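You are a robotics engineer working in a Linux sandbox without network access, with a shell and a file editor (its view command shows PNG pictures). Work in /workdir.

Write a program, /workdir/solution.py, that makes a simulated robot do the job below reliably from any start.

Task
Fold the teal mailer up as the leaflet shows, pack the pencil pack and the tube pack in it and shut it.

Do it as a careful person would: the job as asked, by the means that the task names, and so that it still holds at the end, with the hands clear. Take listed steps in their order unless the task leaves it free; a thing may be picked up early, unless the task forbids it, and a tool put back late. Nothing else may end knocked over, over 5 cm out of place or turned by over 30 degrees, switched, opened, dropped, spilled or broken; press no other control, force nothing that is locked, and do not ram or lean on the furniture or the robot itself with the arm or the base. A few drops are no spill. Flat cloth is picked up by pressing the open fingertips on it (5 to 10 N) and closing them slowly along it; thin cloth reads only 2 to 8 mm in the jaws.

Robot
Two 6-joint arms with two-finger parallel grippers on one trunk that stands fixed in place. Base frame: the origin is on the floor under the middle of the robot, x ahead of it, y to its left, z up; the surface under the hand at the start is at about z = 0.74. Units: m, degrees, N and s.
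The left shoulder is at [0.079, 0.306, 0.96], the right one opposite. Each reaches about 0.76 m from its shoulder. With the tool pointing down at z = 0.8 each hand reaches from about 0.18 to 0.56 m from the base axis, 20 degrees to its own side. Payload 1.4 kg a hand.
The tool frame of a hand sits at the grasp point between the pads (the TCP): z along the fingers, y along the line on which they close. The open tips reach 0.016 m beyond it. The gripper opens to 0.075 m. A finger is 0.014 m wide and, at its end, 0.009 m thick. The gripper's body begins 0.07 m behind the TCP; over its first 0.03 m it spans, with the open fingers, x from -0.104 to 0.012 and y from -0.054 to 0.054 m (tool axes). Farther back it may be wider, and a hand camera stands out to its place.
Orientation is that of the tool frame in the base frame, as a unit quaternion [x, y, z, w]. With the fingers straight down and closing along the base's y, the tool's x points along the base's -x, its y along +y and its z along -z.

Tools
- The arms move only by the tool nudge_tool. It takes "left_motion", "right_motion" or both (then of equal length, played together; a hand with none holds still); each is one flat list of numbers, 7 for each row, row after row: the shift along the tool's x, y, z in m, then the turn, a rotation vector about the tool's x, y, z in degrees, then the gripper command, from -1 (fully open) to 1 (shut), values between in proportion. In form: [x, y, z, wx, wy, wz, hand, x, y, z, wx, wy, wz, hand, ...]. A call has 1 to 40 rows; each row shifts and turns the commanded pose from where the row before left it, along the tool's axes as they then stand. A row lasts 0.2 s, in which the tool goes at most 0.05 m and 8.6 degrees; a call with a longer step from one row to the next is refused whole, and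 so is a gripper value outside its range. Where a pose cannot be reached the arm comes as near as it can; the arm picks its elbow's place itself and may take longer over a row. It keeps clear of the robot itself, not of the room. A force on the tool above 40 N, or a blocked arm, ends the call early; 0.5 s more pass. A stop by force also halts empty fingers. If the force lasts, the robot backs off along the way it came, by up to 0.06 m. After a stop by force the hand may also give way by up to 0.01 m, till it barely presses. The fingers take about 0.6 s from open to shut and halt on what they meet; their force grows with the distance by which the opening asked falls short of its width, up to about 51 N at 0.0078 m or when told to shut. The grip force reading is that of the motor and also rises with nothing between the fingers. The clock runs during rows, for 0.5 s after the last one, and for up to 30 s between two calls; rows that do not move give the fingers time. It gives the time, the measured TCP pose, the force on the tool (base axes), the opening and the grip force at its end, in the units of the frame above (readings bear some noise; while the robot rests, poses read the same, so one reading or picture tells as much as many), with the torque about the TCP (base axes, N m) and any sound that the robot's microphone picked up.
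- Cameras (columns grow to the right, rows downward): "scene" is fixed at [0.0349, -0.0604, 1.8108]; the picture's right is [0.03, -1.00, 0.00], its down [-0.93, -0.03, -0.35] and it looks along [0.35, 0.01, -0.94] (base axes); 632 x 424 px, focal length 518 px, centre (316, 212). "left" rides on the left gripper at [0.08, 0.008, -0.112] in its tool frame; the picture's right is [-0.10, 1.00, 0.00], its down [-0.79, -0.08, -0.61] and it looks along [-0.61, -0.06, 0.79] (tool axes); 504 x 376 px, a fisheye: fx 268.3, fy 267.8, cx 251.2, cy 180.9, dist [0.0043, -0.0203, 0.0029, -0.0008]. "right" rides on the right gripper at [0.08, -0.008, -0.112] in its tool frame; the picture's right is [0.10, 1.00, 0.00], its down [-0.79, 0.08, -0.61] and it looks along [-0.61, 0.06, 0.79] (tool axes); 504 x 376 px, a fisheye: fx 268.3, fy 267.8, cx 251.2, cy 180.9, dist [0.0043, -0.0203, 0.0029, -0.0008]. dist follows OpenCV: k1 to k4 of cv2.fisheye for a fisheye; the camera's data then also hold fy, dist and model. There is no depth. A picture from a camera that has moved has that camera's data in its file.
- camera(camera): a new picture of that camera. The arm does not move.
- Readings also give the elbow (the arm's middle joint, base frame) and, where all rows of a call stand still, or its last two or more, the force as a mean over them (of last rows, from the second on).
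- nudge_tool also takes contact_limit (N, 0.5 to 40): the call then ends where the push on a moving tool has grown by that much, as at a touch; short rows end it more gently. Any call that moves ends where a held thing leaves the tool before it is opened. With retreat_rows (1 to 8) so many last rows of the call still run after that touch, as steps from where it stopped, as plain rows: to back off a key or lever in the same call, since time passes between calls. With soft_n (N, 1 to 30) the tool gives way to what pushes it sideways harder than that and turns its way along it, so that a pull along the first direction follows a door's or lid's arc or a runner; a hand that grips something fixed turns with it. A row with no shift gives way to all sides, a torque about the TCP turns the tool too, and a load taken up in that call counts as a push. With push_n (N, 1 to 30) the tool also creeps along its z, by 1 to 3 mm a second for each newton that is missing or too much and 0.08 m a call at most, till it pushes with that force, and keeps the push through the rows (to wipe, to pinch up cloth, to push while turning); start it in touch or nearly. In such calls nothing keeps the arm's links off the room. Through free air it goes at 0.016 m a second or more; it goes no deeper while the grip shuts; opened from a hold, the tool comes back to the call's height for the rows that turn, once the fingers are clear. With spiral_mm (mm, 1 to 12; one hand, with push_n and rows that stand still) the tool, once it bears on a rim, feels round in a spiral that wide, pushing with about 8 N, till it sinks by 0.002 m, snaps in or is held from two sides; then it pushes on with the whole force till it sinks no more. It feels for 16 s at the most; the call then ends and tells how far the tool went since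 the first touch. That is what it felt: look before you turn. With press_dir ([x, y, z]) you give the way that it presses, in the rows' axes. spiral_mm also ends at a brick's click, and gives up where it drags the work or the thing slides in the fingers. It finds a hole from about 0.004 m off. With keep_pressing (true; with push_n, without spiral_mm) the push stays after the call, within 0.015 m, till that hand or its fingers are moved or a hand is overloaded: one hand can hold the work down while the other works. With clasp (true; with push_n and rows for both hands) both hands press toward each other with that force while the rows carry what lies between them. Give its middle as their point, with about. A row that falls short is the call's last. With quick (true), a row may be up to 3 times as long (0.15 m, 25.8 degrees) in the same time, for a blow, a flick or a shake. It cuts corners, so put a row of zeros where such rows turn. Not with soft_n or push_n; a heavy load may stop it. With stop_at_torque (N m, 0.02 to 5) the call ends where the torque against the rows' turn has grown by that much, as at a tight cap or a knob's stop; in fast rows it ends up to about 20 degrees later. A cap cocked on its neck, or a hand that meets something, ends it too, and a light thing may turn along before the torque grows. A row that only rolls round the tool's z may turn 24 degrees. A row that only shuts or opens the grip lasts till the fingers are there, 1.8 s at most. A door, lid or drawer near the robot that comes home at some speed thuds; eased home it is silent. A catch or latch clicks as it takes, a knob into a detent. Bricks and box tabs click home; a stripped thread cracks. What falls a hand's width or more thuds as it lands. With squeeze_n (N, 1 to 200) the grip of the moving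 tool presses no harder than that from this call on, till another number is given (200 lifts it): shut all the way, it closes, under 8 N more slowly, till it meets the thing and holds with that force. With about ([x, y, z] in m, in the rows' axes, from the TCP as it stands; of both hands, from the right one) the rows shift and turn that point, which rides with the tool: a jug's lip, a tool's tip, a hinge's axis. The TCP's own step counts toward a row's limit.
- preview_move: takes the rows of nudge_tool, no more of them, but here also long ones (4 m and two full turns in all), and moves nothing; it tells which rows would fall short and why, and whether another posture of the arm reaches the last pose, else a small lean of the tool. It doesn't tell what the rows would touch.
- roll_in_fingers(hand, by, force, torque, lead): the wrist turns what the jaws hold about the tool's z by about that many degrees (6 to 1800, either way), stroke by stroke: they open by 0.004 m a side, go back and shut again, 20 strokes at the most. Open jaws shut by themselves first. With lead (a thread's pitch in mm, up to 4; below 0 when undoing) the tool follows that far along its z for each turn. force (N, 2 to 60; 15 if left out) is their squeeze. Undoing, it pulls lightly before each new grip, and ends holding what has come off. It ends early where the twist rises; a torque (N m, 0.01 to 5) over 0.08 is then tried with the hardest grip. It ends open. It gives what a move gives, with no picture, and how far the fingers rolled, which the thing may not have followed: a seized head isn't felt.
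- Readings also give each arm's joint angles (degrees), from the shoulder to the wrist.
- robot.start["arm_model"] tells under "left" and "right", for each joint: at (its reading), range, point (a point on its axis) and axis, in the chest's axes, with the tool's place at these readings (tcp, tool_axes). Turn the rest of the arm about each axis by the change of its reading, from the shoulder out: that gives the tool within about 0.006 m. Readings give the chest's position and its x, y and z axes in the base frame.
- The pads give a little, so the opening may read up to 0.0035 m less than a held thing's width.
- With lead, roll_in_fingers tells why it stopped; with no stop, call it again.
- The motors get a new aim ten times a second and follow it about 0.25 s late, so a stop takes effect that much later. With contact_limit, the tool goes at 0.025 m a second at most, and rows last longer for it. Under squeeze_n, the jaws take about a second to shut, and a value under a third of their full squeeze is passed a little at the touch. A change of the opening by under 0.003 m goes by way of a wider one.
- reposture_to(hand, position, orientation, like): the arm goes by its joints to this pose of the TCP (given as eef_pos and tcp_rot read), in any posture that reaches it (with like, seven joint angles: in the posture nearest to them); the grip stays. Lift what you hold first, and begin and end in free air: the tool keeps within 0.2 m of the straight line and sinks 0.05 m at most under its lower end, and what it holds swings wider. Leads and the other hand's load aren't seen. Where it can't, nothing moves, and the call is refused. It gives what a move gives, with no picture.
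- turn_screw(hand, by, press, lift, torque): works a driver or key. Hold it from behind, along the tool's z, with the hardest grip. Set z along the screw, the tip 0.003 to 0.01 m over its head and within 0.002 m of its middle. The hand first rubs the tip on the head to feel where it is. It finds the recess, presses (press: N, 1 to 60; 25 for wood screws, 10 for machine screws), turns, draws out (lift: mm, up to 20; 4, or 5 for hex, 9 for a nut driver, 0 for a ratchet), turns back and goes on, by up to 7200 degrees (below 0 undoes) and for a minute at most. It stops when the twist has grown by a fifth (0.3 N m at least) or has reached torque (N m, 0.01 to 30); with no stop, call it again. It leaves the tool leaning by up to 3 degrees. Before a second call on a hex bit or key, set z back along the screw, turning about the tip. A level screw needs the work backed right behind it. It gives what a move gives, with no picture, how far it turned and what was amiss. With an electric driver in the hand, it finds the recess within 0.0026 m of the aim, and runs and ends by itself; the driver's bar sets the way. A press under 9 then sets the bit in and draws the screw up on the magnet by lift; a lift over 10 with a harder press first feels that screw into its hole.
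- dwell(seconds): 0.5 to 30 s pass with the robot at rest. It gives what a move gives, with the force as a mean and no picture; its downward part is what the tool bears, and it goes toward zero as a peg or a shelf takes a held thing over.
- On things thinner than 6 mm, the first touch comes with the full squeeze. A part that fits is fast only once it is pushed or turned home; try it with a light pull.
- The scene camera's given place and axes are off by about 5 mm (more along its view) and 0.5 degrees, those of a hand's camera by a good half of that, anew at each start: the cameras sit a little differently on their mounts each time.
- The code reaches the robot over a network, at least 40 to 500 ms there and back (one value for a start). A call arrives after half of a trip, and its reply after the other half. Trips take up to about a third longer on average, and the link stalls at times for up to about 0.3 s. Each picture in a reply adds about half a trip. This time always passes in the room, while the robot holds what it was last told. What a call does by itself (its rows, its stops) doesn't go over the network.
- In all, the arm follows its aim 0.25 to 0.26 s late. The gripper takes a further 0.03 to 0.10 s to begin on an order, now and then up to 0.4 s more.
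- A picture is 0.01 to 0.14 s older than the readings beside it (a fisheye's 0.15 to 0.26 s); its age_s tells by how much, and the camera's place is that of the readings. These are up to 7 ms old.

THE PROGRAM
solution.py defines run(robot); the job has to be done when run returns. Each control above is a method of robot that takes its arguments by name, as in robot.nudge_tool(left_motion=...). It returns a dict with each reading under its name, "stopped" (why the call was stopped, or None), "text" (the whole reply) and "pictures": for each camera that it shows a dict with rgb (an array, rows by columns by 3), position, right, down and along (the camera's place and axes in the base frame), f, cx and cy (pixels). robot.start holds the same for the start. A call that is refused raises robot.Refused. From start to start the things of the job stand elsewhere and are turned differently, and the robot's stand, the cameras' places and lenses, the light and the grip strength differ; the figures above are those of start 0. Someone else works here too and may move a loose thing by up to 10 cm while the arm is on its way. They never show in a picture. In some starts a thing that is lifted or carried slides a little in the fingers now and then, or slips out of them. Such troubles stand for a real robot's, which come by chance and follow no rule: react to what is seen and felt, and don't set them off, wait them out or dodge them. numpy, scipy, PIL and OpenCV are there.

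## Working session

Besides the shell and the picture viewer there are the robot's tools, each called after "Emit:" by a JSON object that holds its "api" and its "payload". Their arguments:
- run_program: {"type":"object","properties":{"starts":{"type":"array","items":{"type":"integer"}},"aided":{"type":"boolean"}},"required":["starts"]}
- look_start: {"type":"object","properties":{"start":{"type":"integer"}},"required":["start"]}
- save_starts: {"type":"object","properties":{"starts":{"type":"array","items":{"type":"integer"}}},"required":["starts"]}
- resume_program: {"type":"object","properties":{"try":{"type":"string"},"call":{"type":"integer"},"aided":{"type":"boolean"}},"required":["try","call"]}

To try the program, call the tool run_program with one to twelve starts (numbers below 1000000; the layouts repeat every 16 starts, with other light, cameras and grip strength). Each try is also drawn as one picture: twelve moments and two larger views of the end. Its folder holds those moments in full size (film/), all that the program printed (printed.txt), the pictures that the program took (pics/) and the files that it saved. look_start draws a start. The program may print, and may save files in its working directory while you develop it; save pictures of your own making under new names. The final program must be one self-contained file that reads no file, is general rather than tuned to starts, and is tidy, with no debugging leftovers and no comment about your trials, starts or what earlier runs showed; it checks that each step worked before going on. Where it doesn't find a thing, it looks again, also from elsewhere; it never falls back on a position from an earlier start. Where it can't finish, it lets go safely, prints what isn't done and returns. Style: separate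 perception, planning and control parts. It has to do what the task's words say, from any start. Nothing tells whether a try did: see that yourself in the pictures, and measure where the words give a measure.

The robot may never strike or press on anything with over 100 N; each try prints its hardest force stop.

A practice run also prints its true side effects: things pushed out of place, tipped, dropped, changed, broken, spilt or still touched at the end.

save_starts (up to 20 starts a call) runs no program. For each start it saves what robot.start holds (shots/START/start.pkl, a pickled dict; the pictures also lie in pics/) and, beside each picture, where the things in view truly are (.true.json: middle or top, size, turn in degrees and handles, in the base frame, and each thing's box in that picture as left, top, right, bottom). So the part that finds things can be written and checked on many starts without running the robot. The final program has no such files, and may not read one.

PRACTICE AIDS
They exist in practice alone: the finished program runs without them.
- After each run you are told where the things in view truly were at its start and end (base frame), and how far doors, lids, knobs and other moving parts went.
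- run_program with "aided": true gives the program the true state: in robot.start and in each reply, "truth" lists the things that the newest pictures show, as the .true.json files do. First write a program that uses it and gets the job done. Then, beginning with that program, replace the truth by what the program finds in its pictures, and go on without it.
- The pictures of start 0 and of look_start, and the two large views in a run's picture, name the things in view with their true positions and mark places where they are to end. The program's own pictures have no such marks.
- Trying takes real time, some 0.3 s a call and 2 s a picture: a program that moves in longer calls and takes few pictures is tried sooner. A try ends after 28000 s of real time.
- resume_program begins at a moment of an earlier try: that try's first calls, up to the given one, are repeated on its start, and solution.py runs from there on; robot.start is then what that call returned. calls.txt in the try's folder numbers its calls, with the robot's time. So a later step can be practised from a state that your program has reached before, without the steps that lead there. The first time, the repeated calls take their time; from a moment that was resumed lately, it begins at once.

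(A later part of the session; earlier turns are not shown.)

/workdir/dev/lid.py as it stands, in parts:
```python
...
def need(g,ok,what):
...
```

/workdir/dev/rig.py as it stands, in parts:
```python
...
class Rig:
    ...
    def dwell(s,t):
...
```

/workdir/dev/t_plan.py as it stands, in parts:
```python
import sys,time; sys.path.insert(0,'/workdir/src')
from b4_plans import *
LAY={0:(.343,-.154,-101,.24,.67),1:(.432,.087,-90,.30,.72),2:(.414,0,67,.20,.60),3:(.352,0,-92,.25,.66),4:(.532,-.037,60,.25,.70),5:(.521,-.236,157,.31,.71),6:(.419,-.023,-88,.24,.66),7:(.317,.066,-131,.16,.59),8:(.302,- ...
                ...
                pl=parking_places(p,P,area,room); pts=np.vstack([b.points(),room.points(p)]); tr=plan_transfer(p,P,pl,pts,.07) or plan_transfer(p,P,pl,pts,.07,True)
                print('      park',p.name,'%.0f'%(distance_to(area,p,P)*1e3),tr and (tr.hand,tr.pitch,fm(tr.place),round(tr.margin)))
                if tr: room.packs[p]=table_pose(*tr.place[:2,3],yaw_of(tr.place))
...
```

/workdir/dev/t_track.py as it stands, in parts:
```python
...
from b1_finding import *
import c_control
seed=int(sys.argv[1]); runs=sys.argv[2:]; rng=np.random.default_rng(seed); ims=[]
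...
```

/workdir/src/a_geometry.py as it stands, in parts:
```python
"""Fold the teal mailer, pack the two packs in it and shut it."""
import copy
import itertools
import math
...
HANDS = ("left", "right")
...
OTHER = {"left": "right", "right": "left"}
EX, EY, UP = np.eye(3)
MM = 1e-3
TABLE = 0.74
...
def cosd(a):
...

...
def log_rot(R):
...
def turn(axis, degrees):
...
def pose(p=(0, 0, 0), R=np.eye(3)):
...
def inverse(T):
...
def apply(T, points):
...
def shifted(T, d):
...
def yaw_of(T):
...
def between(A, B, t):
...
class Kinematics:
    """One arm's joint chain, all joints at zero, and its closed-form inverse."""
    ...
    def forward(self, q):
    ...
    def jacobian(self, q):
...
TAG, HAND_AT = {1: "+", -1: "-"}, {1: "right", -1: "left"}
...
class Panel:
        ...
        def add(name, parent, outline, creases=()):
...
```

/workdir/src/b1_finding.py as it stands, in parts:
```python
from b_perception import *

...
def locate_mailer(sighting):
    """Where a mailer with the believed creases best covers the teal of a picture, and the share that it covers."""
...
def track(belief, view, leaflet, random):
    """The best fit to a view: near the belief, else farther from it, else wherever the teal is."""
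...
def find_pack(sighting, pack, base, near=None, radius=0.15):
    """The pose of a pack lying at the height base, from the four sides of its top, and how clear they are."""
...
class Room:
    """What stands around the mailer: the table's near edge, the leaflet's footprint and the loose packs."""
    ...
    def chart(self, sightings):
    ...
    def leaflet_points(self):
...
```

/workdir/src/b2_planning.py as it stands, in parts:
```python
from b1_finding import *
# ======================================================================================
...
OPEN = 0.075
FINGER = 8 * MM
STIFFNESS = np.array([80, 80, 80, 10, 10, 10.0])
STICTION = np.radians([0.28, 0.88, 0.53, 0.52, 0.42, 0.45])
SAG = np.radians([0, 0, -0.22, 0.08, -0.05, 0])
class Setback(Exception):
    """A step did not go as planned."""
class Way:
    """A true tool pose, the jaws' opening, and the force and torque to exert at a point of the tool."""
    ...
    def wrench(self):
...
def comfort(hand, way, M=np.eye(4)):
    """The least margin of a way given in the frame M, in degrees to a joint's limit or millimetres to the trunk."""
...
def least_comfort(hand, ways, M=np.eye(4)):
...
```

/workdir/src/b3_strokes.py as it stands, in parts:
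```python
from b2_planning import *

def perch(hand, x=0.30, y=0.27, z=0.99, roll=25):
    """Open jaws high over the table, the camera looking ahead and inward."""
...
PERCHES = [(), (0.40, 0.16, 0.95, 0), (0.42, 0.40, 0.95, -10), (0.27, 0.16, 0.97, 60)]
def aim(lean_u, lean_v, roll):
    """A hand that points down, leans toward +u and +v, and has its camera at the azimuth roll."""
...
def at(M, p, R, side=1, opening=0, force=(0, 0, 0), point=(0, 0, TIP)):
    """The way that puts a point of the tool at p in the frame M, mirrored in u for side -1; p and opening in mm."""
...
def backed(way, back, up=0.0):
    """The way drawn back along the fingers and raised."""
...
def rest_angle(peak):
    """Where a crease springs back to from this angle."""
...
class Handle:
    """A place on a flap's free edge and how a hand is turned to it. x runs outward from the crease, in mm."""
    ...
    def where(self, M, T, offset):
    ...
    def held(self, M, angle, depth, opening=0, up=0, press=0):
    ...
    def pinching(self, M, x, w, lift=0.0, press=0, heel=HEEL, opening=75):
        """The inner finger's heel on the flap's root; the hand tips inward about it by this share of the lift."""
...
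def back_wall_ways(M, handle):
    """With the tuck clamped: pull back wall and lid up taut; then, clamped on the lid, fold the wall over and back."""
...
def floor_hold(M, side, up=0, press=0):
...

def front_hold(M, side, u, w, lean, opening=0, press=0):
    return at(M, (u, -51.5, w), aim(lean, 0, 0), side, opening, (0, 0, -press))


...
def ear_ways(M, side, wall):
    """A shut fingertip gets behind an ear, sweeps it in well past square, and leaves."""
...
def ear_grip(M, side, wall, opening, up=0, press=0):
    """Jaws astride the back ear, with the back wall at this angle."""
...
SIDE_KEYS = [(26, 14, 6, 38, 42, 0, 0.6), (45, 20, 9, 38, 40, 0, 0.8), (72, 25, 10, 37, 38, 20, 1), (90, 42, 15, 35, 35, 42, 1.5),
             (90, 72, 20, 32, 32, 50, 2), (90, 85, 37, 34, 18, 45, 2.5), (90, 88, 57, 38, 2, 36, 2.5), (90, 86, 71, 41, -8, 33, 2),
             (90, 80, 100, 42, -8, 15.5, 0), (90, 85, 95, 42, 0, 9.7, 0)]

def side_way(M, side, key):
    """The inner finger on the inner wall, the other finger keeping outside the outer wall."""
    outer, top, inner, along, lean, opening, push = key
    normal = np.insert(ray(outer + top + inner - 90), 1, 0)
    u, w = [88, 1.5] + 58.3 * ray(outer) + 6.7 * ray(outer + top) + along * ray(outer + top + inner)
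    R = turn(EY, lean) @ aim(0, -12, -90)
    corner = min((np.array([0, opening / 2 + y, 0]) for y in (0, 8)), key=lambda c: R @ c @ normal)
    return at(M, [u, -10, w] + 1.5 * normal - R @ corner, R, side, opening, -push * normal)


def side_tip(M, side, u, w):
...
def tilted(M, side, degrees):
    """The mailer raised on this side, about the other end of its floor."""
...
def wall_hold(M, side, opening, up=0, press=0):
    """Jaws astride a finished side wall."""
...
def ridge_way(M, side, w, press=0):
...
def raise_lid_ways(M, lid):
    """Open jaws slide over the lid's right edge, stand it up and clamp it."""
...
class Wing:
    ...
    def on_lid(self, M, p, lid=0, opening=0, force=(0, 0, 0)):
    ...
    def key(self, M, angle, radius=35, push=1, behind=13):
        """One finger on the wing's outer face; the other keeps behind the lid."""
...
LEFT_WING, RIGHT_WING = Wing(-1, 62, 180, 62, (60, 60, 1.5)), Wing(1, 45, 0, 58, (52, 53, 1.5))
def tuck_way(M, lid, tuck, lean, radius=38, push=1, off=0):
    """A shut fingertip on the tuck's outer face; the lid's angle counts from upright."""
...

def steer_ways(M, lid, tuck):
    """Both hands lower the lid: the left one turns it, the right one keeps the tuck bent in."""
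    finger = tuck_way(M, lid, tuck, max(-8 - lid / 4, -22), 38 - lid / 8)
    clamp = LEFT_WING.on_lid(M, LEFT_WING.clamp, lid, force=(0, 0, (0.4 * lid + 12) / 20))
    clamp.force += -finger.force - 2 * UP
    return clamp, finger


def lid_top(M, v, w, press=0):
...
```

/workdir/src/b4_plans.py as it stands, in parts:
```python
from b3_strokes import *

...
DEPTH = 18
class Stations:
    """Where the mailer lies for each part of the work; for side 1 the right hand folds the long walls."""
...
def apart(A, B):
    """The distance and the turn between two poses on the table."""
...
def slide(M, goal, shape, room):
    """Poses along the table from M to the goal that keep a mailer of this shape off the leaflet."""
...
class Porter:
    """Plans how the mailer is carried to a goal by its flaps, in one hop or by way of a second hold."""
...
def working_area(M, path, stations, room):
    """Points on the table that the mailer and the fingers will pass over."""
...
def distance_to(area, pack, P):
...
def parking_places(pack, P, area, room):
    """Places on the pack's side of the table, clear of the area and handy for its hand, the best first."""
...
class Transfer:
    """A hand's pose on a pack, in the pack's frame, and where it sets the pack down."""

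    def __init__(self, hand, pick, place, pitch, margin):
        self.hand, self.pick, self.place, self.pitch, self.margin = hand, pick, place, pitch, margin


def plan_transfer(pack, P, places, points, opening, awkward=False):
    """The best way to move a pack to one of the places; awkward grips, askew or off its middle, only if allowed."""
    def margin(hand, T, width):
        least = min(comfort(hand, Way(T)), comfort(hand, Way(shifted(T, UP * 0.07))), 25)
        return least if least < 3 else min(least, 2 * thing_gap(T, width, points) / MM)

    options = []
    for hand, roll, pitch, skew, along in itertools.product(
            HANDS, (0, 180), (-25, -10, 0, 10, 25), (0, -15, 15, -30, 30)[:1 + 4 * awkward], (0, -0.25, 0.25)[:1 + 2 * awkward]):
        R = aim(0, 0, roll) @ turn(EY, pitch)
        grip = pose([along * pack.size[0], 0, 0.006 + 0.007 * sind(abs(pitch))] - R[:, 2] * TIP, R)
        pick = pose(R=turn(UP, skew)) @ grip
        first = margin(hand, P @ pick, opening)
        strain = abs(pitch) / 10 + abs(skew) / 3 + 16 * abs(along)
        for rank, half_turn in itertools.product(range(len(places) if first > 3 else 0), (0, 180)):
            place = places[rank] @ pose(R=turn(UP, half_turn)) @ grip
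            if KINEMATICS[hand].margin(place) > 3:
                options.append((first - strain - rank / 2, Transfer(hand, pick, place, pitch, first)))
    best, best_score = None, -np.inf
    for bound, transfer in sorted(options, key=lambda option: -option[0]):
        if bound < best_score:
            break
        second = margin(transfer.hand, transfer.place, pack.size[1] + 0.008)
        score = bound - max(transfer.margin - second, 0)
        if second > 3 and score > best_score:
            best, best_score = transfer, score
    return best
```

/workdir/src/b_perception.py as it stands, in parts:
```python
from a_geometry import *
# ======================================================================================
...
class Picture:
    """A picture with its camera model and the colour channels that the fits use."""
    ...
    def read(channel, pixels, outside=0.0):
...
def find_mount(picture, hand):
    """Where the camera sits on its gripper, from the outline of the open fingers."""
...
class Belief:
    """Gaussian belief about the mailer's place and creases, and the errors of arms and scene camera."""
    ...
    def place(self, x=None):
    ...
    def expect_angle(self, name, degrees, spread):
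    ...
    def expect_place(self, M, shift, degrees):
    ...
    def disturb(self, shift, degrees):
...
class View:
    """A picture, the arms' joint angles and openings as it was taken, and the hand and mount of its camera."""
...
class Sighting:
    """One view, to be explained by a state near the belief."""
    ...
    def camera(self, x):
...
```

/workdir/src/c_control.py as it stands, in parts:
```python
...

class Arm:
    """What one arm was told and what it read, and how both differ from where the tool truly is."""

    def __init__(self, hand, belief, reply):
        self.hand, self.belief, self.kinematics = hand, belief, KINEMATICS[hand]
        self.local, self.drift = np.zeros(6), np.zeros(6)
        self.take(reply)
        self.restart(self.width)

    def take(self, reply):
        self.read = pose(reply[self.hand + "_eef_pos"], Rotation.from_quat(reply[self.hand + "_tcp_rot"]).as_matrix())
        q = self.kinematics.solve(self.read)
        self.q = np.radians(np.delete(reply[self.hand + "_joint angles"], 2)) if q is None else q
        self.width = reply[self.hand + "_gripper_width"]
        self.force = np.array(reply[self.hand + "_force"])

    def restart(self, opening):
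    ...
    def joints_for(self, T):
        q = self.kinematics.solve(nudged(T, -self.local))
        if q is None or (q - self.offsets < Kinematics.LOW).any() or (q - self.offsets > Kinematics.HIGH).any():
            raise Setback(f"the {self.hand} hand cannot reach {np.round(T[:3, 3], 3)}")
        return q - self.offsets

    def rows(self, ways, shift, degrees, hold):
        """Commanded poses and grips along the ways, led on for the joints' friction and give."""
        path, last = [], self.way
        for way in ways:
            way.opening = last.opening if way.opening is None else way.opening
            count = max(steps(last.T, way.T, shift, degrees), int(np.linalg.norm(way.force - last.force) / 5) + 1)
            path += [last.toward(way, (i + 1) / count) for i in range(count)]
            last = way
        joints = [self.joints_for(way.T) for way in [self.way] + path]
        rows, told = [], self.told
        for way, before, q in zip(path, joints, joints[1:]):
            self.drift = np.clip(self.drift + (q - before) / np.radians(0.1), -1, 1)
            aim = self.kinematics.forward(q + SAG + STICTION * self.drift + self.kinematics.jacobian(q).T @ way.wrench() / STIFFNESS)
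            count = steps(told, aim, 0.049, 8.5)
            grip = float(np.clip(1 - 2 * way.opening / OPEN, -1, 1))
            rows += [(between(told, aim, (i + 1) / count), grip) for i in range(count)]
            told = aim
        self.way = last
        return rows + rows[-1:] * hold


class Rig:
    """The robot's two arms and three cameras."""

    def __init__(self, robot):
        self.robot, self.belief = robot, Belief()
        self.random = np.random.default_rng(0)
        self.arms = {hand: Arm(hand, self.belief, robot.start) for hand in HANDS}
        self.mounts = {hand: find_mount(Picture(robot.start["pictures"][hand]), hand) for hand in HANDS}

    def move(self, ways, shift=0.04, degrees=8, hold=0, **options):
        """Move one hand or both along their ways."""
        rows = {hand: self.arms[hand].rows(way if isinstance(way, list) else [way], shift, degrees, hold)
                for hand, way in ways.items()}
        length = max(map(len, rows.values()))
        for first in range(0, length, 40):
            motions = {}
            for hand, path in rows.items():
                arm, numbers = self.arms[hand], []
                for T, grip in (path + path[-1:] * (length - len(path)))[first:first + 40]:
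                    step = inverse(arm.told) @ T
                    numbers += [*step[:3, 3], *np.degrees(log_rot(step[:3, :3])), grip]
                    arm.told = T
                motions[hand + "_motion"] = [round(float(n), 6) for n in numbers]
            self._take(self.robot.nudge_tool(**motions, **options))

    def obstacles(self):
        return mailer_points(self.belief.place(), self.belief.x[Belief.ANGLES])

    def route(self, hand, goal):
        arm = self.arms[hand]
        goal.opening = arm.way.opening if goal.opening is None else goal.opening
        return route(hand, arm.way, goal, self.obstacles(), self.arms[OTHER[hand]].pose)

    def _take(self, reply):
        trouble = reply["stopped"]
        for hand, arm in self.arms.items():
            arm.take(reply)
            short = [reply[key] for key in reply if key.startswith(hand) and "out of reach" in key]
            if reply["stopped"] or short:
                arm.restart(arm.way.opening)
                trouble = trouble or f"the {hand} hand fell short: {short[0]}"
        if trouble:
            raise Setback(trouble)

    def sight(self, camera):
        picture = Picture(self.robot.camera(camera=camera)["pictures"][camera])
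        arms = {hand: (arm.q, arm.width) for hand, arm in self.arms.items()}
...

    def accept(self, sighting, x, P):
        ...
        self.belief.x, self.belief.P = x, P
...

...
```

View /workdir/tmp/w.png

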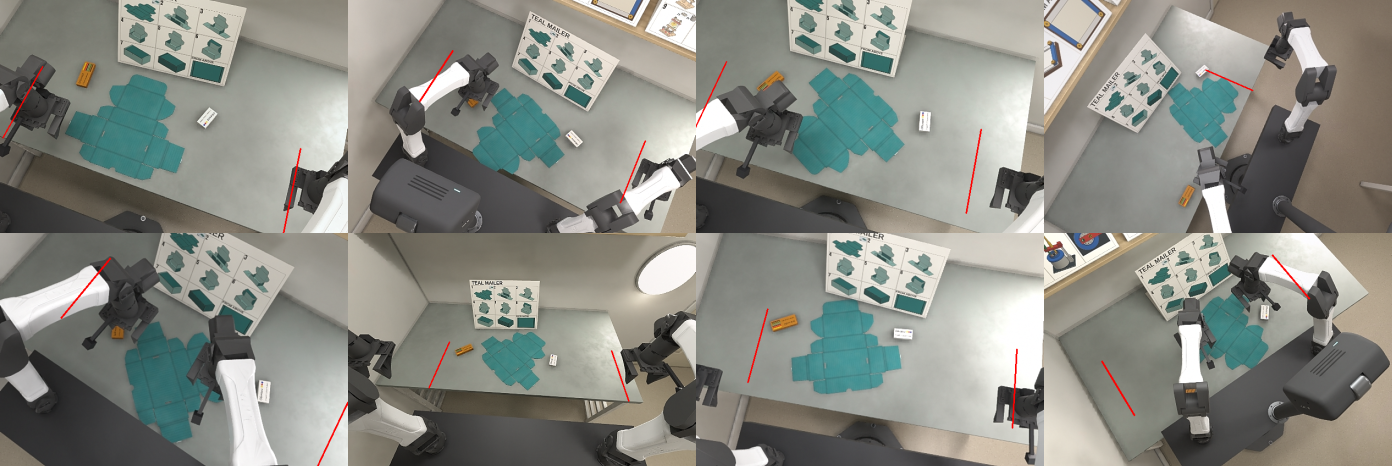

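```bash
cd /workdir && python - <<'E'
s=open('/workdir/src/c_control.py').read()
s=s.replace('from b2_planning import *','from b4_plans import *')
s=s[:s.index('class Rig:')]
s=s.replace('''class Arm:''','''def need(condition, otherwise):
    if not condition:
        raise Setback(otherwise)


class Arm:''')
s=s.replace('''        if q is None or (q - self.offsets < Kinematics.LOW).any() or (q - self.offsets > Kinematics.HIGH).any():
            raise Setback(f"the {self.hand} hand cannot reach {np.round(T[:3, 3], 3)}")
''','''        need(q is not None and (Kinematics.LOW < q - self.offsets).all() and (q - self.offsets < Kinematics.HIGH).all(),
             f"the {self.hand} hand cannot reach {np.round(T[:3, 3], 3)}")
''')
s=s.replace('''        self.force = np.array(reply[self.hand + "_force"])
''','''        self.force = np.array(reply[self.hand + "_force"])
''')
s=s.replace('''            aim = self.kinematics.forward(q + SAG + STICTION * self.drift + self.kinematics.jacobian(q).T @ way.wrench() / STIFFNESS)
            count = steps(told, aim, 0.049, 8.5)
            grip = float(np.clip(1 - 2 * way.opening / OPEN, -1, 1))
            rows += [(between(told, aim, (i + 1) / count), grip) for i in range(count)]
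            told = aim
''','''            give = self.kinematics.jacobian(q).T @ way.wrench() / STIFFNESS
            target = self.kinematics.forward(q + SAG + STICTION * self.drift + give)
            count = steps(told, target, 0.049, 8.5)
            grip = float(np.clip(1 - 2 * way.opening / OPEN, -1, 1))
            rows += [(between(told, target, (i + 1) / count), grip) for i in range(count)]
            told = target
''')
s+='''class Rig:
    """The robot's two arms and three cameras, with what is known about the mailer and the room."""

    def __init__(self, robot):
        self.robot, self.belief, self.room = robot, Belief(), Room()
        self.random, self.clicks = np.random.default_rng(0), 0
        self.arms = {hand: Arm(hand, self.belief, robot.start) for hand in HANDS}
        self.mounts = {hand: find_mount(Picture(robot.start["pictures"][hand]), hand) for hand in HANDS}

    @property
    def M(self):
        return self.belief.place()

    def move(self, hand, ways, shift=0.04, degrees=8, hold=0, **options):
        self.move_together({hand: ways}, shift, degrees, hold, **options)

    def move_together(self, ways, shift=0.04, degrees=8, hold=0, **options):
        """Move hands along their ways in steps no longer than shift and degrees, then hold for some rows."""
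        rows = {hand: self.arms[hand].rows(way if isinstance(way, list) else [way], shift, degrees, hold)
                for hand, way in ways.items()}
        length = max(map(len, rows.values()))
        for first in range(0, length, 40):
            motions, told = {}, {hand: self.arms[hand].told for hand in rows}
            for hand, path in rows.items():
                numbers = motions[hand + "_motion"] = []
                for T, grip in (path + path[-1:] * (length - len(path)))[first:first + 40]:
                    step, told[hand] = inverse(told[hand]) @ T, T
                    numbers += [round(float(n), 6) for n in (*step[:3, 3], *np.degrees(log_rot(step[:3, :3])), grip)]
            try:
                reply = self.robot.nudge_tool(**motions, **options)
            except self.robot.Refused as refusal:
                raise Setback(str(refusal)) from refusal
            for hand in rows:
                self.arms[hand].told = told[hand]
            self._take(reply)

    def wait(self, seconds):
        self._take(self.robot.dwell(seconds=seconds))

    def _take(self, reply):
        trouble = reply["stopped"]
        self.clicks += "click" in str(reply.get("heard"))
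        for hand, arm in self.arms.items():
            arm.take(reply)
            short = [reply[key] for key in reply if key.startswith(hand) and "out of reach" in key]
            if reply["stopped"] or short:
                arm.restart(arm.way.opening)
                trouble = trouble or f"the {hand} hand fell short: {short[0]}"
        need(not trouble, trouble)

    def route(self, hand, goal, but=None):
        arm = self.arms[hand]
        goal.opening = arm.way.opening if goal.opening is None else goal.opening
        return route(hand, arm.way, goal, np.vstack([self.belief.points(), self.room.points(but)]), self.arms[OTHER[hand]].pose)

    def go(self, hand, goal, but=None, **options):
        """Move a hand through free air, unless it is there already."""
        way = self.arms[hand].way
        if steps(way.T, goal.T, 0.012, 3) > 1 or way.opening != goal.opening:
            self.move(hand, self.route(hand, goal, but), **options)

    def view(self, camera):
        picture = Picture(self.robot.camera(camera=camera)["pictures"][camera])
        arms = {hand: (arm.q, arm.width) for hand, arm in self.arms.items()}
        return View(picture, arms, *((camera, self.mounts[camera]) if camera in HANDS else ()))

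    def sighting(self, view):
        return Sighting(self.belief, view, self.room.leaflet)

    def learn(self, view):
        """Update the belief from a view, if it shows the mailer; the arms' ways keep meaning the poses they are in."""
        fit = track(self.belief, view, self.room.leaflet, self.random)
        if fit.sound:
            before = {hand: arm.pose for hand, arm in self.arms.items()}
            self.belief.x, self.belief.P = fit.x, fit.P
            if view.hand:
                self.arms[view.hand].local = fit.x[Belief.LOCAL].copy()
            for hand, arm in self.arms.items():
                arm.way.T = arm.pose @ inverse(before[hand]) @ arm.way.T
        return fit.sound

    def look(self, camera):
        self.belief.disturb(2 * MM, 1)
        return self.learn(self.view(camera))

    def expect(self, spread, angles):
        for name, degrees in angles.items():
            self.belief.expect_angle(name, degrees, spread)

    def approach(self, hand, ways_at, **options):
        """Go to the ways that belong to the mailer's place and look from there; follow if it lies elsewhere."""
        for _ in range(3):
            first, *further = ways_at(self.M)
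            self.move(hand, self.route(hand, first) + further, **options)
            need(self.look(hand), f"the {hand} hand's camera does not find the mailer")
            if steps(self.arms[hand].way.T, ways_at(self.M)[-1].T, 0.018, 9) == 1:
                return self.M
        raise Setback("the mailer does not keep still")

    def let_go(self, hand, opening=0.03, back=0.08, up=0.0):
        """Take the force off, open the jaws and draw back along the fingers."""
        arm = self.arms[hand]
        here = Way(arm.pose, arm.way.opening)
        options = [backed(Way(here.T, opening), back * t, up * t + 0.04 * rise) for t in (1, 0.6, 0.3) for rise in (0, 1)]
        away = next((way for way in options if comfort(hand, way) > 3), Way(here.T, opening))
        self.move(hand, [here] + [Way(here.T, opening) for _ in range(3)] + [away], shift=0.02, squeeze_n=200)

    def retire(self, *hands, spot=()):
        """Bring free hands to their perches."""
        goals = {hand: perch(hand, *spot) for hand in hands or HANDS}
        ways = {hand: self.route(hand, goal) for hand, goal in goals.items() if steps(self.arms[hand].way.T, goal.T, 0.03, 8) > 1}
        if ways:
            self.move_together(ways, squeeze_n=200)
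'''
open('/workdir/src/c_control.py','w').write(s)
E
cat > src/d_skills.py <<'E'
from c_control import *


class Flaps:
    """Pinching up, clamping and bending the flaps of the blank, and carrying it by them."""

    def __init__(self, rig):
        self.rig = rig

    def pinch(self, handle):
        """One finger holds the flap's root down while the other tips its edge up."""
        rig, hand, arm = self.rig, handle.hand, self.rig.arms[handle.hand]
        M = rig.approach(hand, lambda M: [handle.pinching(M, handle.root, w) for w in (60, 22)], squeeze_n=200)
        rig.move(hand, handle.pinching(M, handle.root, 10), shift=0.004)
        x = handle.root - 0.7 * (handle.where(M, arm.pose, handle.HEEL)[0] - handle.root)
        rig.move(hand, handle.pinching(M, x, 3, press=1), shift=0.002)
        rig.move(hand, handle.pinching(M, handle.where(M, arm.pose, handle.HEEL)[0], 2, press=handle.PRESS))
        rig.expect(20, {handle.name: 15})
        x, w = handle.where(M, arm.pose, handle.HEEL)
        rig.move(hand, handle.pinching(M, x, w, 0, handle.PRESS, handle.HEEL + 2.5, handle.length - 5), hold=4, squeeze_n=12)
        heel = -(arm.width / 2 + FINGER) / MM
        x, w = handle.where(M, arm.pose, heel)
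        rig.move(hand, [handle.pinching(M, x, w, t, handle.PRESS, heel, handle.length - 6) for t in np.arange(1, 7) / 6], degrees=4.5)
        heel = -(arm.width / 2 + FINGER) / MM
        x, w = handle.where(M, arm.pose, heel)
        rig.move(hand, handle.pinching(M, x, w, 1, handle.PRESS / 2, heel), hold=2, squeeze_n=200)
        rig.move(hand, [handle.pinching(M, x, w, t, 0, heel) for w, t in ((3, 1), (25, 0.85), (70, 0.1))], shift=0.02)
        rig.belief.disturb(3 * MM, 2)

    def clamp(self, handle, standing, depth=DEPTH):
        """Close the jaws on a lifted flap; gives the angle at which they hold it."""
        rig, hand = self.rig, handle.hand

        def entry(M):
            return handle.entry(M, max(rig.belief.angle(handle.name), 20), depth, standing)

        ways = entry(rig.approach(hand, lambda M: entry(M)["near"], squeeze_n=200))
        need(rig.belief.angle(handle.name) > (28 if standing else 13), f"the {handle.name} flap lies too low to be clamped")
        rig.expect(20, {handle.name: 45})
        rig.move(hand, ways["astride"], shift=0.012 if standing else 0.008)
        rig.move(hand, ways["close"], *((0.012, 8, 3) if standing else (0.005, 3, 2)))
        self.check_clamp(handle)
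        return 88 if standing else 62

    def check_clamp(self, handle):
        need(0.7 * MM < self.rig.arms[handle.hand].width < 5.5 * MM, f"the {handle.name} flap is not in the jaws")

    def bend(self, handle, M, start, end, depth=DEPTH):
        angles = np.linspace(start, end, int(abs(end - start) / 8) + 2)[1:]
        self.rig.move(handle.hand, [handle.held(M, a, depth, press=1 + 3 * (a > 125)) for a in angles], degrees=7)

    def carry(self, handle, path, angle, depth=DEPTH):
        self.rig.belief.expect_place(path[len(path) // 2], 0.06, 25)
        self.rig.move(handle.hand, [handle.held(M, angle, depth, up=2) for M in path], 0.03, 7)
        self.check_clamp(handle)
        self.rig.belief.expect_place(path[-1], 7 * MM, 3.5)

    def release(self, handle, M, angle, rest, depth=DEPTH):
        """Ease the flap back toward its rest as far as the arm can follow, and let it go."""
        rig, hand = self.rig, handle.hand
        eased = next((a for a in np.arange(max(rest + 8, 45), angle, 5)
                      if least_comfort(hand, [handle.held(M, a, d) for d in (depth, -30)]) > 8), angle)
        self.bend(handle, M, angle, eased, depth)
        rig.move(hand, handle.held(M, eased, depth, 30), hold=2)
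        rig.move(hand, next((way for way in (handle.held(M, eased, d, 30) for d in (-30, -15)) if comfort(hand, way) > 3),
                            handle.held(M, eased, -5, 30)), shift=0.02)
        rig.expect(8, {handle.name: rest})
        rig.belief.disturb((eased - rest) * 0.3 * MM, 2)

    def hop(self, hop):
        rig, handle = self.rig, hop.handle
        if hop.pinch:
            self.pinch(hop.pinch)
            if hop.pinch.hand != handle.hand:
                rig.retire(hop.pinch.hand)
        before = rig.belief.angle(handle.name) * (not hop.pinch)
        angle = self.clamp(handle, hop.standing)
        M, shape = rig.M, apply(inverse(rig.M), rig.belief.points())
        if hop.angle != angle:
            self.bend(handle, M, angle, hop.angle)
        path = slide(M, hop.path[-1], shape, rig.room)
        self.carry(handle, path, hop.angle)
        self.release(handle, path[-1], hop.angle, max(before, rest_angle(hop.angle)))

    def crease_front(self, stations):
        """Bend the front wall far over, so that it stays up, and bring the blank to the next station."""
        rig, side = self.rig, stations.side
        handle, depth = Handle("front", HAND_AT[side], -side, -30 * side), 15
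        angle = self.clamp(handle, True, depth)
        M = rig.M
        rig.expect(20, {"front": 70})
        self.bend(handle, M, angle, 154, depth)
        self.bend(handle, M, 154, 88, depth)
        path = slide(M, stations.back, apply(inverse(M), rig.belief.points()), rig.room)
        self.carry(handle, path, 88, depth)
        self.release(handle, path[-1], 88, 78, depth)
        rig.expect(3, {"front ear+": -2, "front ear-": -2})

    def crease_back(self, side):
        """With the floor held down, pull the back wall up by the tuck and push it far over by the lid."""
        rig, hand, holder = self.rig, HAND_AT[side], HAND_AT[-side]
        if rig.belief.angle("tuck") < 18:
            margin, handle = Porter(rig.belief, rig.room).pinch("tuck", rig.M)
            need(margin > 2, "the tuck flap is out of reach")
            self.pinch(handle)
        M = rig.approach(holder, lambda M: [floor_hold(M, side, up) for up in (90, 40)])
        rig.move(holder, floor_hold(M, side, 2, 1), shift=0.008)
        rig.move(holder, floor_hold(M, side, 0, 20))
        rig.expect(8, {"front": min(rig.belief.angle("front"), 70)})
        self.clamp(Handle("tuck", hand, side, 0, -10), False)
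        handle = Handle("back", hand, side, 0, -10)
        ways = back_wall_ways(rig.M, handle)
        rig.expect(25, {"back": 45, "lid": -15, "tuck": 20})
        rig.move(hand, ways["pull"] + ways["lower"])
        self.check_clamp(handle)
        rig.move(hand, ways["open"], hold=2)
        rig.move(hand, ways["slide"], shift=0.015)
        rig.move(hand, ways["clamp"], hold=3)
        self.check_clamp(handle)
        rig.expect(20, {"back ear+": -25, "back ear-": -25})
        rig.move(hand, ways["fold"], shift=0.015)
        for way in ways["crease"]:
            rig.move(hand, way, hold=1)
        rig.move(hand, ways["stand"], shift=0.015)
        rig.move(hand, ways["free"], hold=2)
        rig.move_together({hand: ways["leave"], holder: [floor_hold(M, side, up) for up in (0, 30, 100)]}, shift=0.02)
        rig.expect(6, {"back": 86, "lid": -42, "tuck": 11})
        rig.expect(12, {"back ear+": -40, "back ear-": -40})
        rig.belief.disturb(4 * MM, 2)


class Sides:
    """Turning the ears in and rolling the side walls over them."""

    def __init__(self, rig):
        self.rig = rig

    def hold_front(self, side, u, w, lean, press):
        rig, hand = self.rig, HAND_AT[side]
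        M = rig.approach(hand, lambda M: [front_hold(M, side, u, 85, lean, 35, rig.belief.angle("front"))], squeeze_n=200)
        rig.move(hand, [front_hold(M, side, u, 45, lean, 35, rig.belief.angle("front")), front_hold(M, side, u, w, lean, 35)], shift=0.015)
        rig.move(hand, front_hold(M, side, u, w, lean), hold=3)
        need(0.7 * MM < rig.arms[hand].width < 5.5 * MM, "the front wall is not in the jaws")
        rig.move(hand, front_hold(M, side, u, w, lean, press=press))
        rig.expect(3, {"front": 89})
        rig.belief.disturb(3 * MM, 2)

    def hold_wall(self, side):
        rig, hand = self.rig, HAND_AT[side]
        M = rig.approach(hand, lambda M: [wall_hold(M, side, 30, 65)], squeeze_n=200)
        rig.move(hand, wall_hold(M, side, 30), shift=0.015)
        self.stay_on_wall(side)

    def stay_on_wall(self, side):
        rig, hand = self.rig, HAND_AT[side]
        rig.move(hand, wall_hold(rig.M, side, 7), hold=3, squeeze_n=200)
        rig.move(hand, wall_hold(rig.M, side, 7, press=10))

    def turn_ear(self, side, wall):
        rig, hand, name = self.rig, HAND_AT[side], wall + " ear" + TAG[side]
        for attempt in range(4):
            M = rig.approach(hand, lambda M: ear_ways(M, side, wall)["above"])
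            if rig.belief.angle(name) > (80 if attempt < 2 else 70):
                return
            ways = ear_ways(M, side, wall)
            rig.expect(35, {name: 65})
            for part, shift in (("behind", 0.015), ("hook", 0.012), ("sweep", 0.010), ("leave", 0.015)):
                rig.move(hand, ways[part], shift)
            rig.expect(5, {n: rig.belief.angle(n) for n in ("back", "lid")})
        raise Setback(f"the {name} does not stay turned in")

    def stand_back_wall(self, side):
        """Take the back ear and set its wall square."""
        rig, hand = self.rig, HAND_AT[side]
        M = rig.approach(hand, lambda M: [ear_grip(M, side, rig.belief.angle("back"), 34, 45)])
        wall = rig.belief.angle("back")
        rig.move(hand, [ear_grip(M, side, wall, 34), ear_grip(M, side, wall, 0)], shift=0.012, hold=2)
        rig.move(hand, ear_grip(M, side, 93, 0, press=3), degrees=3)
        rig.move(hand, [ear_grip(M, side, 90, 0), ear_grip(M, side, 90, 30)], hold=2)
        rig.move(hand, ear_grip(M, side, 90, 30, 45), shift=0.02)
        rig.expect(3, {"back": 87})

    def roll_wall(self, side):
        """The holder tips the box so that a fingertip gets under the side flap, which is then rolled over the ears."""
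        rig, hand, holder = self.rig, HAND_AT[side], HAND_AT[-side]
        creases = [name + TAG[side] for name in ("outer", "top", "inner")]
        M = rig.approach(hand, lambda M: [side_tip(M, side, 240, 60)])
        hold, curl = inverse(M) @ rig.arms[holder].way.T, rig.belief.angle(creases[2])
        rig.move(hand, side_tip(M, side, 228, 14), shift=0.015)
        rig.move(holder, [Way(M @ hold), Way(tilted(M, side, 9) @ hold)], degrees=3)
        rig.move(hand, [side_tip(M, side, 196, 15), side_tip(M, side, 190, 22)], shift=0.012)
        rig.move(holder, [Way(M @ hold), Way(M @ hold, force=-10 * UP)], degrees=3)
        rig.expect(30, dict.fromkeys(creases, 45))
        ways = [side_way(M, side, key, curl) for key in SIDE_KEYS]
        rig.move(hand, ways[:5], 0.012, 4)
        rig.move(hand, ways[5:-2], 0.012, 4)
        rig.move(hand, Way(ways[-2].T, 0), 0.012, 4, 5, squeeze_n=22)
        rig.move(hand, Way(ways[-1].T, 0, -3 * UP), degrees=3, hold=3, squeeze_n=8)
        need(6 * MM < rig.arms[hand].width < 13 * MM, "the side wall is not doubled up in the jaws")
        rig.expect(1.5, {creases[0]: 90})
        rig.expect(4, {creases[1]: 76, creases[2]: 103})
        rig.expect(2, {wall + " ear" + TAG[side]: 90 for wall in ("front", "back")})
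        rig.belief.disturb(3 * MM, 2)

    def press_ridge(self, side):
        """Press on a side wall till its tab clicks into the floor; tells whether it did."""
        rig, hand, clicks = self.rig, HAND_AT[side], self.rig.clicks
        M = rig.approach(hand, lambda M: [ridge_way(M, side, 105)])
        rig.move(hand, ridge_way(M, side, 66), shift=0.015)
        for press in (6, 13, 19):
            rig.move(hand, ridge_way(M, side, 62, press))
            if rig.clicks > clicks:
                break
        rig.move(hand, [ridge_way(M, side, 64), ridge_way(M, side, 105)], shift=0.015)
        return rig.clicks > clicks


class Packs:
    """Finding the packs and moving them."""

    def __init__(self, rig):
        self.rig = rig

    def spot(self, pack, view, base=TABLE, near=None, radius=0.15):
        P, quality = find_pack(self.rig.sighting(view), pack, base, near, radius)
        return P if quality > 0.55 else None

    def move(self, pack, P, plan, opening=0.07):
        """Take a pack lying at P and set it down as planned; the plan is made again after a close look."""
        rig = self.rig
        for _ in range(3):
            transfer = plan(P)
            need(transfer, f"the {pack.name} cannot be gripped where it lies")
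            hand, arm = transfer.hand, rig.arms[transfer.hand]
            rig.retire(OTHER[hand])
            rig.go(hand, Way(shifted(P @ transfer.pick, UP * 0.075), opening), squeeze_n=200)
            expected, P = P, self.spot(pack, rig.view(hand), P[2, 3], P[:3, 3])
            if P is None:
                rig.room.packs.pop(pack, None)
                raise Setback(f"the {pack.name} is no longer there")
            P = P @ pose(R=turn(UP, 180 * (apart(P, expected)[1] > 90)))
            rig.room.packs[pack] = P
            if apart(P, expected)[0] < 0.025 and apart(P, expected)[1] < 10:
                break
        else:
            raise Setback(f"the {pack.name} does not keep still")
        pick = P @ transfer.pick
        rig.move(hand, [Way(shifted(pick, UP * 0.03), opening), Way(shifted(pick, -UP * 0.006), force=-3 * UP)], shift=0.012)
        sunk = np.clip(arm.pose[2, 3] - pick[2, 3] + 0.006, -0.008, 0.004)
        pick = shifted(pick, UP * sunk)
        rig.move(hand, Way(pick))
        del rig.room.packs[pack]
        rig.move(hand, Way(pick, 0), hold=6, squeeze_n=25)
        self.check_grip(pack, hand)
        rig.move(hand, Way(shifted(pick, UP * 0.08)), shift=0.02)
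        rig.move(hand, rig.route(hand, Way(shifted(transfer.place, UP * 0.075))), shift=0.03)
        self.check_grip(pack, hand)
        rig.move(hand, [Way(shifted(transfer.place, UP * 0.012)), Way(transfer.place, force=-3 * UP)], shift=0.012)
        self.check_grip(pack, hand)
        here, slack = arm.pose, pack.size[1] + 0.009
        rig.move(hand, [Way(here), Way(here, slack)], hold=2, squeeze_n=200)
        rig.move(hand, Way(shifted(here, UP * 0.075)), shift=0.02)
        Q = here @ inverse(transfer.grip)
        rig.room.packs[pack] = pose([*Q[:2, 3], (transfer.place @ inverse(transfer.grip))[2, 3]], turn(UP, yaw_of(Q)))
        return hand

    def check_grip(self, pack, hand):
        need(abs(self.rig.arms[hand].width - pack.size[1] + 2 * MM) < 6 * MM, f"the {pack.name} is not in the jaws")


class Lid:
    """Standing the lid up, turning its wings and tuck flap in, and lowering it."""

    def __init__(self, rig):
        self.rig = rig

    def stand(self):
        rig = self.rig

        def ways(M):
            return raise_lid_ways(M, rig.belief.angle("back") + rig.belief.angle("lid"))

        way = ways(rig.approach("right", lambda M: [backed(ways(M)["astride"][0], 0.11)], squeeze_n=200))
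        rig.expect(20, {"lid": -25})
        rig.move("right", way["astride"], shift=0.015)
        rig.move("right", way["raise"], 0.010, 5)
        rig.move("right", way["clamp"], hold=3)
        need(0.7 * MM < rig.arms["right"].width < 5.5 * MM, "the lid is not in the jaws")
        rig.move("right", way["hold"])
        rig.expect(3, {"back": 90, "lid": -1})
        rig.expect(6, {"tuck": 6})

    def turn_wing(self, wing):
        rig, hand = self.rig, wing.hand
        ways = wing.ways(rig.approach(hand, lambda M: wing.ways(M)["above"]))
        rig.expect(35, {wing.name: 60})
        rig.move(hand, ways["behind"], shift=0.02)
        rig.move(hand, ways["turn"], shift=0.008)
        rig.move(hand, ways["roll"], shift=0.008)
        rig.move(hand, ways["clamp"], shift=0.008, hold=3)
        need(2.6 * MM < rig.arms[hand].width < 8 * MM, f"the {hand} wing is not folded against the lid")
        rig.move(hand, ways["hold"])
        rig.expect(2, {wing.name: 172})
        rig.belief.disturb(3 * MM, 2)

    def leave_wing(self, wing):
        self.rig.move(wing.hand, wing.ways(self.rig.M)["leave"], shift=0.012)
        self.rig.expect(10, {wing.name: 96})

    def lower(self):
        """The left hand turns the lid while the right one keeps the tuck flap bent, till it is inside the front wall."""
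        rig = self.rig
        M = rig.approach("right", lambda M: [backed(tuck_way(M, 0, -15, 4), 0, 0.035)])
        rig.expect(35, {"tuck": 50})
        rig.move("right", tuck_way(M, 0, -15, 4), shift=0.02)
        rig.move("right", [tuck_way(M, 0, *key) for key in TUCK_KEYS], shift=0.008)
        rig.expect(35, {"lid": 30})
        for keys in STEER_KEYS:
            rig.move_together(dict(zip(HANDS, map(list, zip(*(steer_ways(M, *key) for key in keys))))), shift=0.02)

        def clamp(opening=0, p=LEFT_WING.clamp, force=(0, 0, 0)):
            return LEFT_WING.on_lid(M, p, 71, opening, force)

        rig.move_together({"left": clamp(force=(0, 0, 2)), "right": [tuck_way(M, 71, 100, -22, 28, 0), tuck_way(M, 71, 100, -22, 22, 0, 12),
                                                                   at(M, (0, -64, 120), aim(35, -15, 0))]}, shift=0.012)
        rig.move("right", [lid_top(M, -30, 112), lid_top(M, -32, 93, 2)], shift=0.008)
        rig.move("left", [clamp(8), clamp(8), clamp(12, (75, 68, 0)), clamp(12, (125, 95, -4))], shift=0.01)
        rig.expect(10, {LEFT_WING.name: 100})
        self.press_down(M)

    def press_down(self, M):
        rig = self.rig
        rig.move("right", [lid_top(M, -34, 80, 3), lid_top(M, -36, 65, 5)], shift=0.006)
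        rig.move("right", lid_top(M, -36, 62, 7), shift=0.003)
        rig.move("right", [lid_top(M, -36, w) for w in (66, 80, 130)], shift=0.008)
        rig.expect(20, {"lid": 80})
        rig.expect(8, {"tuck": 88})
        rig.belief.disturb(8 * MM, 5)
E
cat > src/e_job.py <<'E'
from d_skills import *
# ======================================================================================
# The job
# ======================================================================================


class Job:
    """The steps in their order. Each one looks at how things stand, so it can be begun again after a setback."""

    ATTEMPTS = 5

    def __init__(self, robot):
        self.rig = rig = Rig(robot)
        self.flaps, self.sides, self.packs, self.lid = Flaps(rig), Sides(rig), Packs(rig), Lid(rig)
        self.stations, self.holding, self.doubled, self.latched, self.packed = None, False, set(), set(), []
        self.done = 0

    def steps(self):
        return [("find the things", self.find_things),
                ("stand the front wall", self.front_wall),
                ("stand the back wall", self.back_wall),
                ("fold the first side wall", lambda: self.side_wall(-self.stations.side)),
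                ("fold the second side wall", lambda: self.side_wall(self.stations.side)),
                ("click the side walls home", self.latch),
                *((f"put the {pack.name} in", lambda pack=pack: self.put_in(pack)) for pack in PACKS),
                ("shut the lid", self.shut)]

    def run(self):
        steps_ = self.steps()
        while self.done < len(steps_) and self.attempt(*steps_[self.done]):
            self.done += 1
        self.withdraw()
        if self.done < len(steps_):
            print("Not done: " + "; ".join(name for name, _ in steps_[self.done:]))

    def attempt(self, name, step):
        for attempt in range(self.ATTEMPTS):
            try:
                if attempt:
                    self.withdraw()
                    self.rig.belief.disturb(0.02, 8)
                    self.survey()
                step()
                return True
            except Setback as setback:
                print(f"Setback while trying to {name}: {setback}")
        return False

    def withdraw(self):
        """Let go of everything and bring both hands to their perches, as far as they can get there."""
        rig, self.holding = self.rig, False
        for hand, arm in rig.arms.items():
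            arm.way = Way(arm.pose, arm.way.opening)
            if arm.pose[2, 3] < TABLE + 0.21:
                with contextlib.suppress(Setback):
                    rig.let_go(hand, min(arm.width + 0.024, OPEN), 0.07, 0.02)
        for hand in HANDS * 2:
            with contextlib.suppress(Setback):
                rig.retire(hand)

    def survey(self):
        """Look at the mailer with the hands out of the way."""
        for spot in PERCHES:
            self.rig.retire(spot=spot)
            if any([self.rig.look(hand) for hand in HANDS]):
                return
        raise Setback("the mailer is not to be seen")

    def find_things(self):
        rig, belief = self.rig, self.rig.belief
        for spot in PERCHES:
            rig.retire(spot=spot)
            views = [rig.view(camera) for camera in ("scene", *HANDS)]
            found = sorted(((*locate_mailer(rig.sighting(view)), view) for view in views), key=lambda option: -option[1])
            if found[0][1] > 0.35:
                break
        belief.expect_place(found[0][0], 0.02, 5)
        rig.room.chart([rig.sighting(found[0][2])])
        views = [view for _, _, view in found if rig.learn(view)]
        need(views, "the mailer is not to be seen")
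        rig.room.leaflet = np.zeros((0, 2))
        rig.room.chart([rig.sighting(view) for view in views])
        for pack in PACKS:
            with contextlib.suppress(Setback):
                self.find(pack, views)

    def find(self, pack, views=()):
        """Where a pack lies on the table, looking from one place after another."""
        rig = self.rig
        for spot in [None] * bool(views) + PERCHES:
            if pack in rig.room.packs:
                return rig.room.packs[pack]
            if spot is not None:
                rig.retire(spot=spot)
                views = [rig.view(camera) for camera in ("scene", *HANDS)]
            P, quality = max((find_pack(rig.sighting(view), pack, TABLE) for view in views), key=lambda option: option[1])
            if quality > 0.6:
                rig.room.packs[pack] = P
        need(pack in rig.room.packs, f"the {pack.name} is not to be seen")
        return rig.room.packs[pack]

    def park(self, pack, area):
        rig = self.rig

        def plan(P):
            places, points = parking_places(pack, P, area, rig.room), np.vstack([rig.belief.points(), rig.room.points(pack)])
            return plan_transfer(pack, P, places, points, 0.07) or plan_transfer(pack, P, places, points, 0.07, True)

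        self.packs.move(pack, self.find(pack), plan)

    def clear_the_way(self, hop):
        """Set aside the packs that the mailer would run into; tells whether there were any."""
        room = self.rig.room
        area = working_area(self.rig.M, hop.path, self.stations, room)
        blocking = [pack for pack, P in room.packs.items() if distance_to(area, pack, P) < 0.02]
        for pack in blocking:
            self.park(pack, area)
        return bool(blocking)

    def bring(self, station, shift=0.035, degrees=9):
        """Carry the mailer to a station, with its front wall up far enough to be taken from above."""
        rig = self.rig
        for _ in range(6):
            if self.stations and rig.belief.angle("front") >= Handle.STANDING:
                distance, angle = apart(rig.M, getattr(self.stations, station))
                if distance < shift and angle < degrees:
                    return
            choices = [self.stations] if self.stations else [Stations(rig.room, side) for side in (1, -1)]
            goals = [getattr(stations, station) for stations in choices]
            hop, goal = Porter(rig.belief, rig.room).plan(rig.M, goals)
            self.stations = next(stations for stations, option in zip(choices, goals) if option is goal)
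            if station == "front":
                self.clear_the_way(hop)
            rig.retire(OTHER[(hop.pinch or hop.handle).hand])
            self.flaps.hop(hop)
        raise Setback("the mailer does not get to its working place")

    def front_wall(self):
        if self.rig.belief.angle("front") < 64:
            self.bring("front")
            self.rig.retire(HAND_AT[-self.stations.side])
            self.flaps.crease_front(self.stations)
            need(self.rig.look(HAND_AT[-self.stations.side]) or self.rig.look("scene"), "the mailer is not to be seen")
        need(self.rig.belief.angle("front") >= 64, "the front wall does not stay up")

    def back_wall(self):
        if self.rig.belief.angle("back") < 74:
            self.bring("back")
            self.flaps.crease_back(self.stations.side)
            self.survey()
        need(self.rig.belief.angle("back") >= 74, "the back wall does not stay up")

    def side_wall(self, side):
        rig, sides, first = self.rig, self.sides, -side not in self.doubled
        if not self.holding:
            self.bring("sides", 0.025, 6)
            rig.retire(HAND_AT[side])
            sides.hold_front(-side, 58, 9, 25, 10) if first else sides.hold_wall(-side)
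        clicks = rig.clicks
        if rig.belief.angle("outer" + TAG[side]) < 25:
            for wall in ("front", "back"):
                sides.turn_ear(side, wall)
            if first:
                sides.stand_back_wall(side)
        sides.roll_wall(side)
        self.doubled.add(side)
        if first:
            sides.stay_on_wall(side)
        elif rig.clicks > clicks:
            self.latched.add(side)
        self.holding = first
        for hand in (HAND_AT[-side],) if first else HANDS:
            rig.let_go(hand)

    def latch(self):
        for side in (1, -1):
            self.rig.retire(HAND_AT[-side])
            if self.sides.press_ridge(side):
                self.latched.add(side)

    def put_in(self, pack):
        rig = self.rig

        def plan(P):
            points = np.vstack([rig.belief.points(), rig.room.leaflet_points()])
            return plan_transfer(pack, P, [rig.M @ pose(pack.berth)], points, 0.07)

        for _ in range(3):
            P = self.find(pack)
            if plan(P):
                hand = self.packs.move(pack, P, plan)
                return
            self.park(pack, rig.belief.points()[:, :2])
        raise Setback(f"the {pack.name} cannot be brought into the mailer")

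    def shut(self):
        rig, lid = self.rig, self.lid
        if rig.belief.angle("lid") < 83:
            rig.retire("right")
            self.sides.hold_front(-1, 38, 22, 20, 8)
            hold = inverse(rig.M) @ rig.arms["left"].way.T
            rig.move("left", [Way(rig.M @ hold), Way(self.stations.lid @ hold)], 0.012, 4)
            rig.move("left", Way(self.stations.lid @ hold, force=-8 * UP))
            rig.belief.expect_place(self.stations.lid, 4 * MM, 2)
            lid.stand()
            rig.let_go("left")
            lid.turn_wing(LEFT_WING)
            rig.let_go("right", 0.024, 0.11)
            lid.turn_wing(RIGHT_WING)
            lid.leave_wing(RIGHT_WING)
            lid.lower()
            self.survey()
        need(rig.belief.angle("lid") >= 83, "the lid does not stay shut")


def run(robot):
    Job(robot).run()
E
python - <<'E'
s=open('/workdir/src/b3_strokes.py').read()
s=s.replace('''def front_hold(M, side, u, w, lean, opening=0, press=0):
    return at(M, (u, -51.5, w), aim(lean, 0, 0), side, opening, (0, 0, -press))
''','''def front_hold(M, side, u, w, lean, opening=0, wall=90, press=0):
    return at(M, (u, -51.5 - 50 * cosd(wall), w), aim(lean, 0, 0), side, opening, (0, 0, -press))
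''')
s=s.replace('''def side_way(M, side, key):
    """The inner finger on the inner wall, the other finger keeping outside the outer wall."""
    outer, top, inner, along, lean, opening, push = key
''','''def side_way(M, side, key, curl=0):
    """The inner finger on the inner wall, which may be curled up already; the other finger keeps outside the outer wall."""
    outer, top, inner, along, lean, opening, push = key
    inner = max(inner, min(curl, 45))
''')
s=s.replace('''def steer_ways(''','''# The tuck flap's angle and the hand's lean; then, call by call, the lid's angle and the tuck flap's.
TUCK_KEYS = [(5, 4), (25, 4), (45, 3), (65, 0), (85, -3), (100, -6), (114, -8)]
STEER_KEYS = [[(lid, 114) for lid in range(5, 31, 5)], [(lid, 114) for lid in range(35, 56, 5)], [(60, 114), (64, 113)], [(68, 111), (71, 109)]]


def steer_ways(''')
open('/workdir/src/b3_strokes.py','w').write(s)
s=open('/workdir/src/b4_plans.py').read()
s=s.replace('''    """A hand's pose on a pack, in the pack's frame, and where it sets the pack down."""

    def __init__(self, hand, pick, place, pitch, margin):
        self.hand, self.pick, self.place, self.pitch, self.margin = hand, pick, place, pitch, margin
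''','''    """A hand's pose in a pack's frame before and after the jaws shut, and its pose where it sets the pack down."""

    def __init__(self, hand, pick, grip, place, margin):
        self.hand, self.pick, self.grip, self.place, self.margin = hand, pick, grip, place, margin
''').replace('Transfer(hand, pick, place, pitch, first)','Transfer(hand, pick, grip, place, first)')
open('/workdir/src/b4_plans.py','w').write(s)
s=open('/workdir/src/a_geometry.py').read()
s=s.replace('import copy\n','import contextlib\nimport copy\n')
open('/workdir/src/a_geometry.py','w').write(s)
E
sed -i 's/tr.hand,tr.pitch,/tr.hand,/' dev/t_plan.py
cat > dev/build.py <<'E'
import re,sys
parts=['a_geometry','b_perception','b1_finding','b2_planning','b3_strokes','b4_plans','c_control','d_skills','e_job']
out=''
for p in parts:
    t=re.sub(r'^from \w+ import \*\n','',open(f'/workdir/src/{p}.py').read(),flags=re.M).strip('\n')
    out+=t+'\n\n\n'
out=out.rstrip('\n')+'\n'
for f in sys.argv[1:] or ['/workdir/dev/program.py']: open(f,'w').write(out)
print(len(out.splitlines()),'lines')
E
python dev/build.py && python -c "import sys; sys.path.insert(0,'/workdir/dev'); import program" && python -m pyflakes dev/program.py 2>&1 | head
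```

```text
2201 lines
python3.13: No module named pyflakes
```

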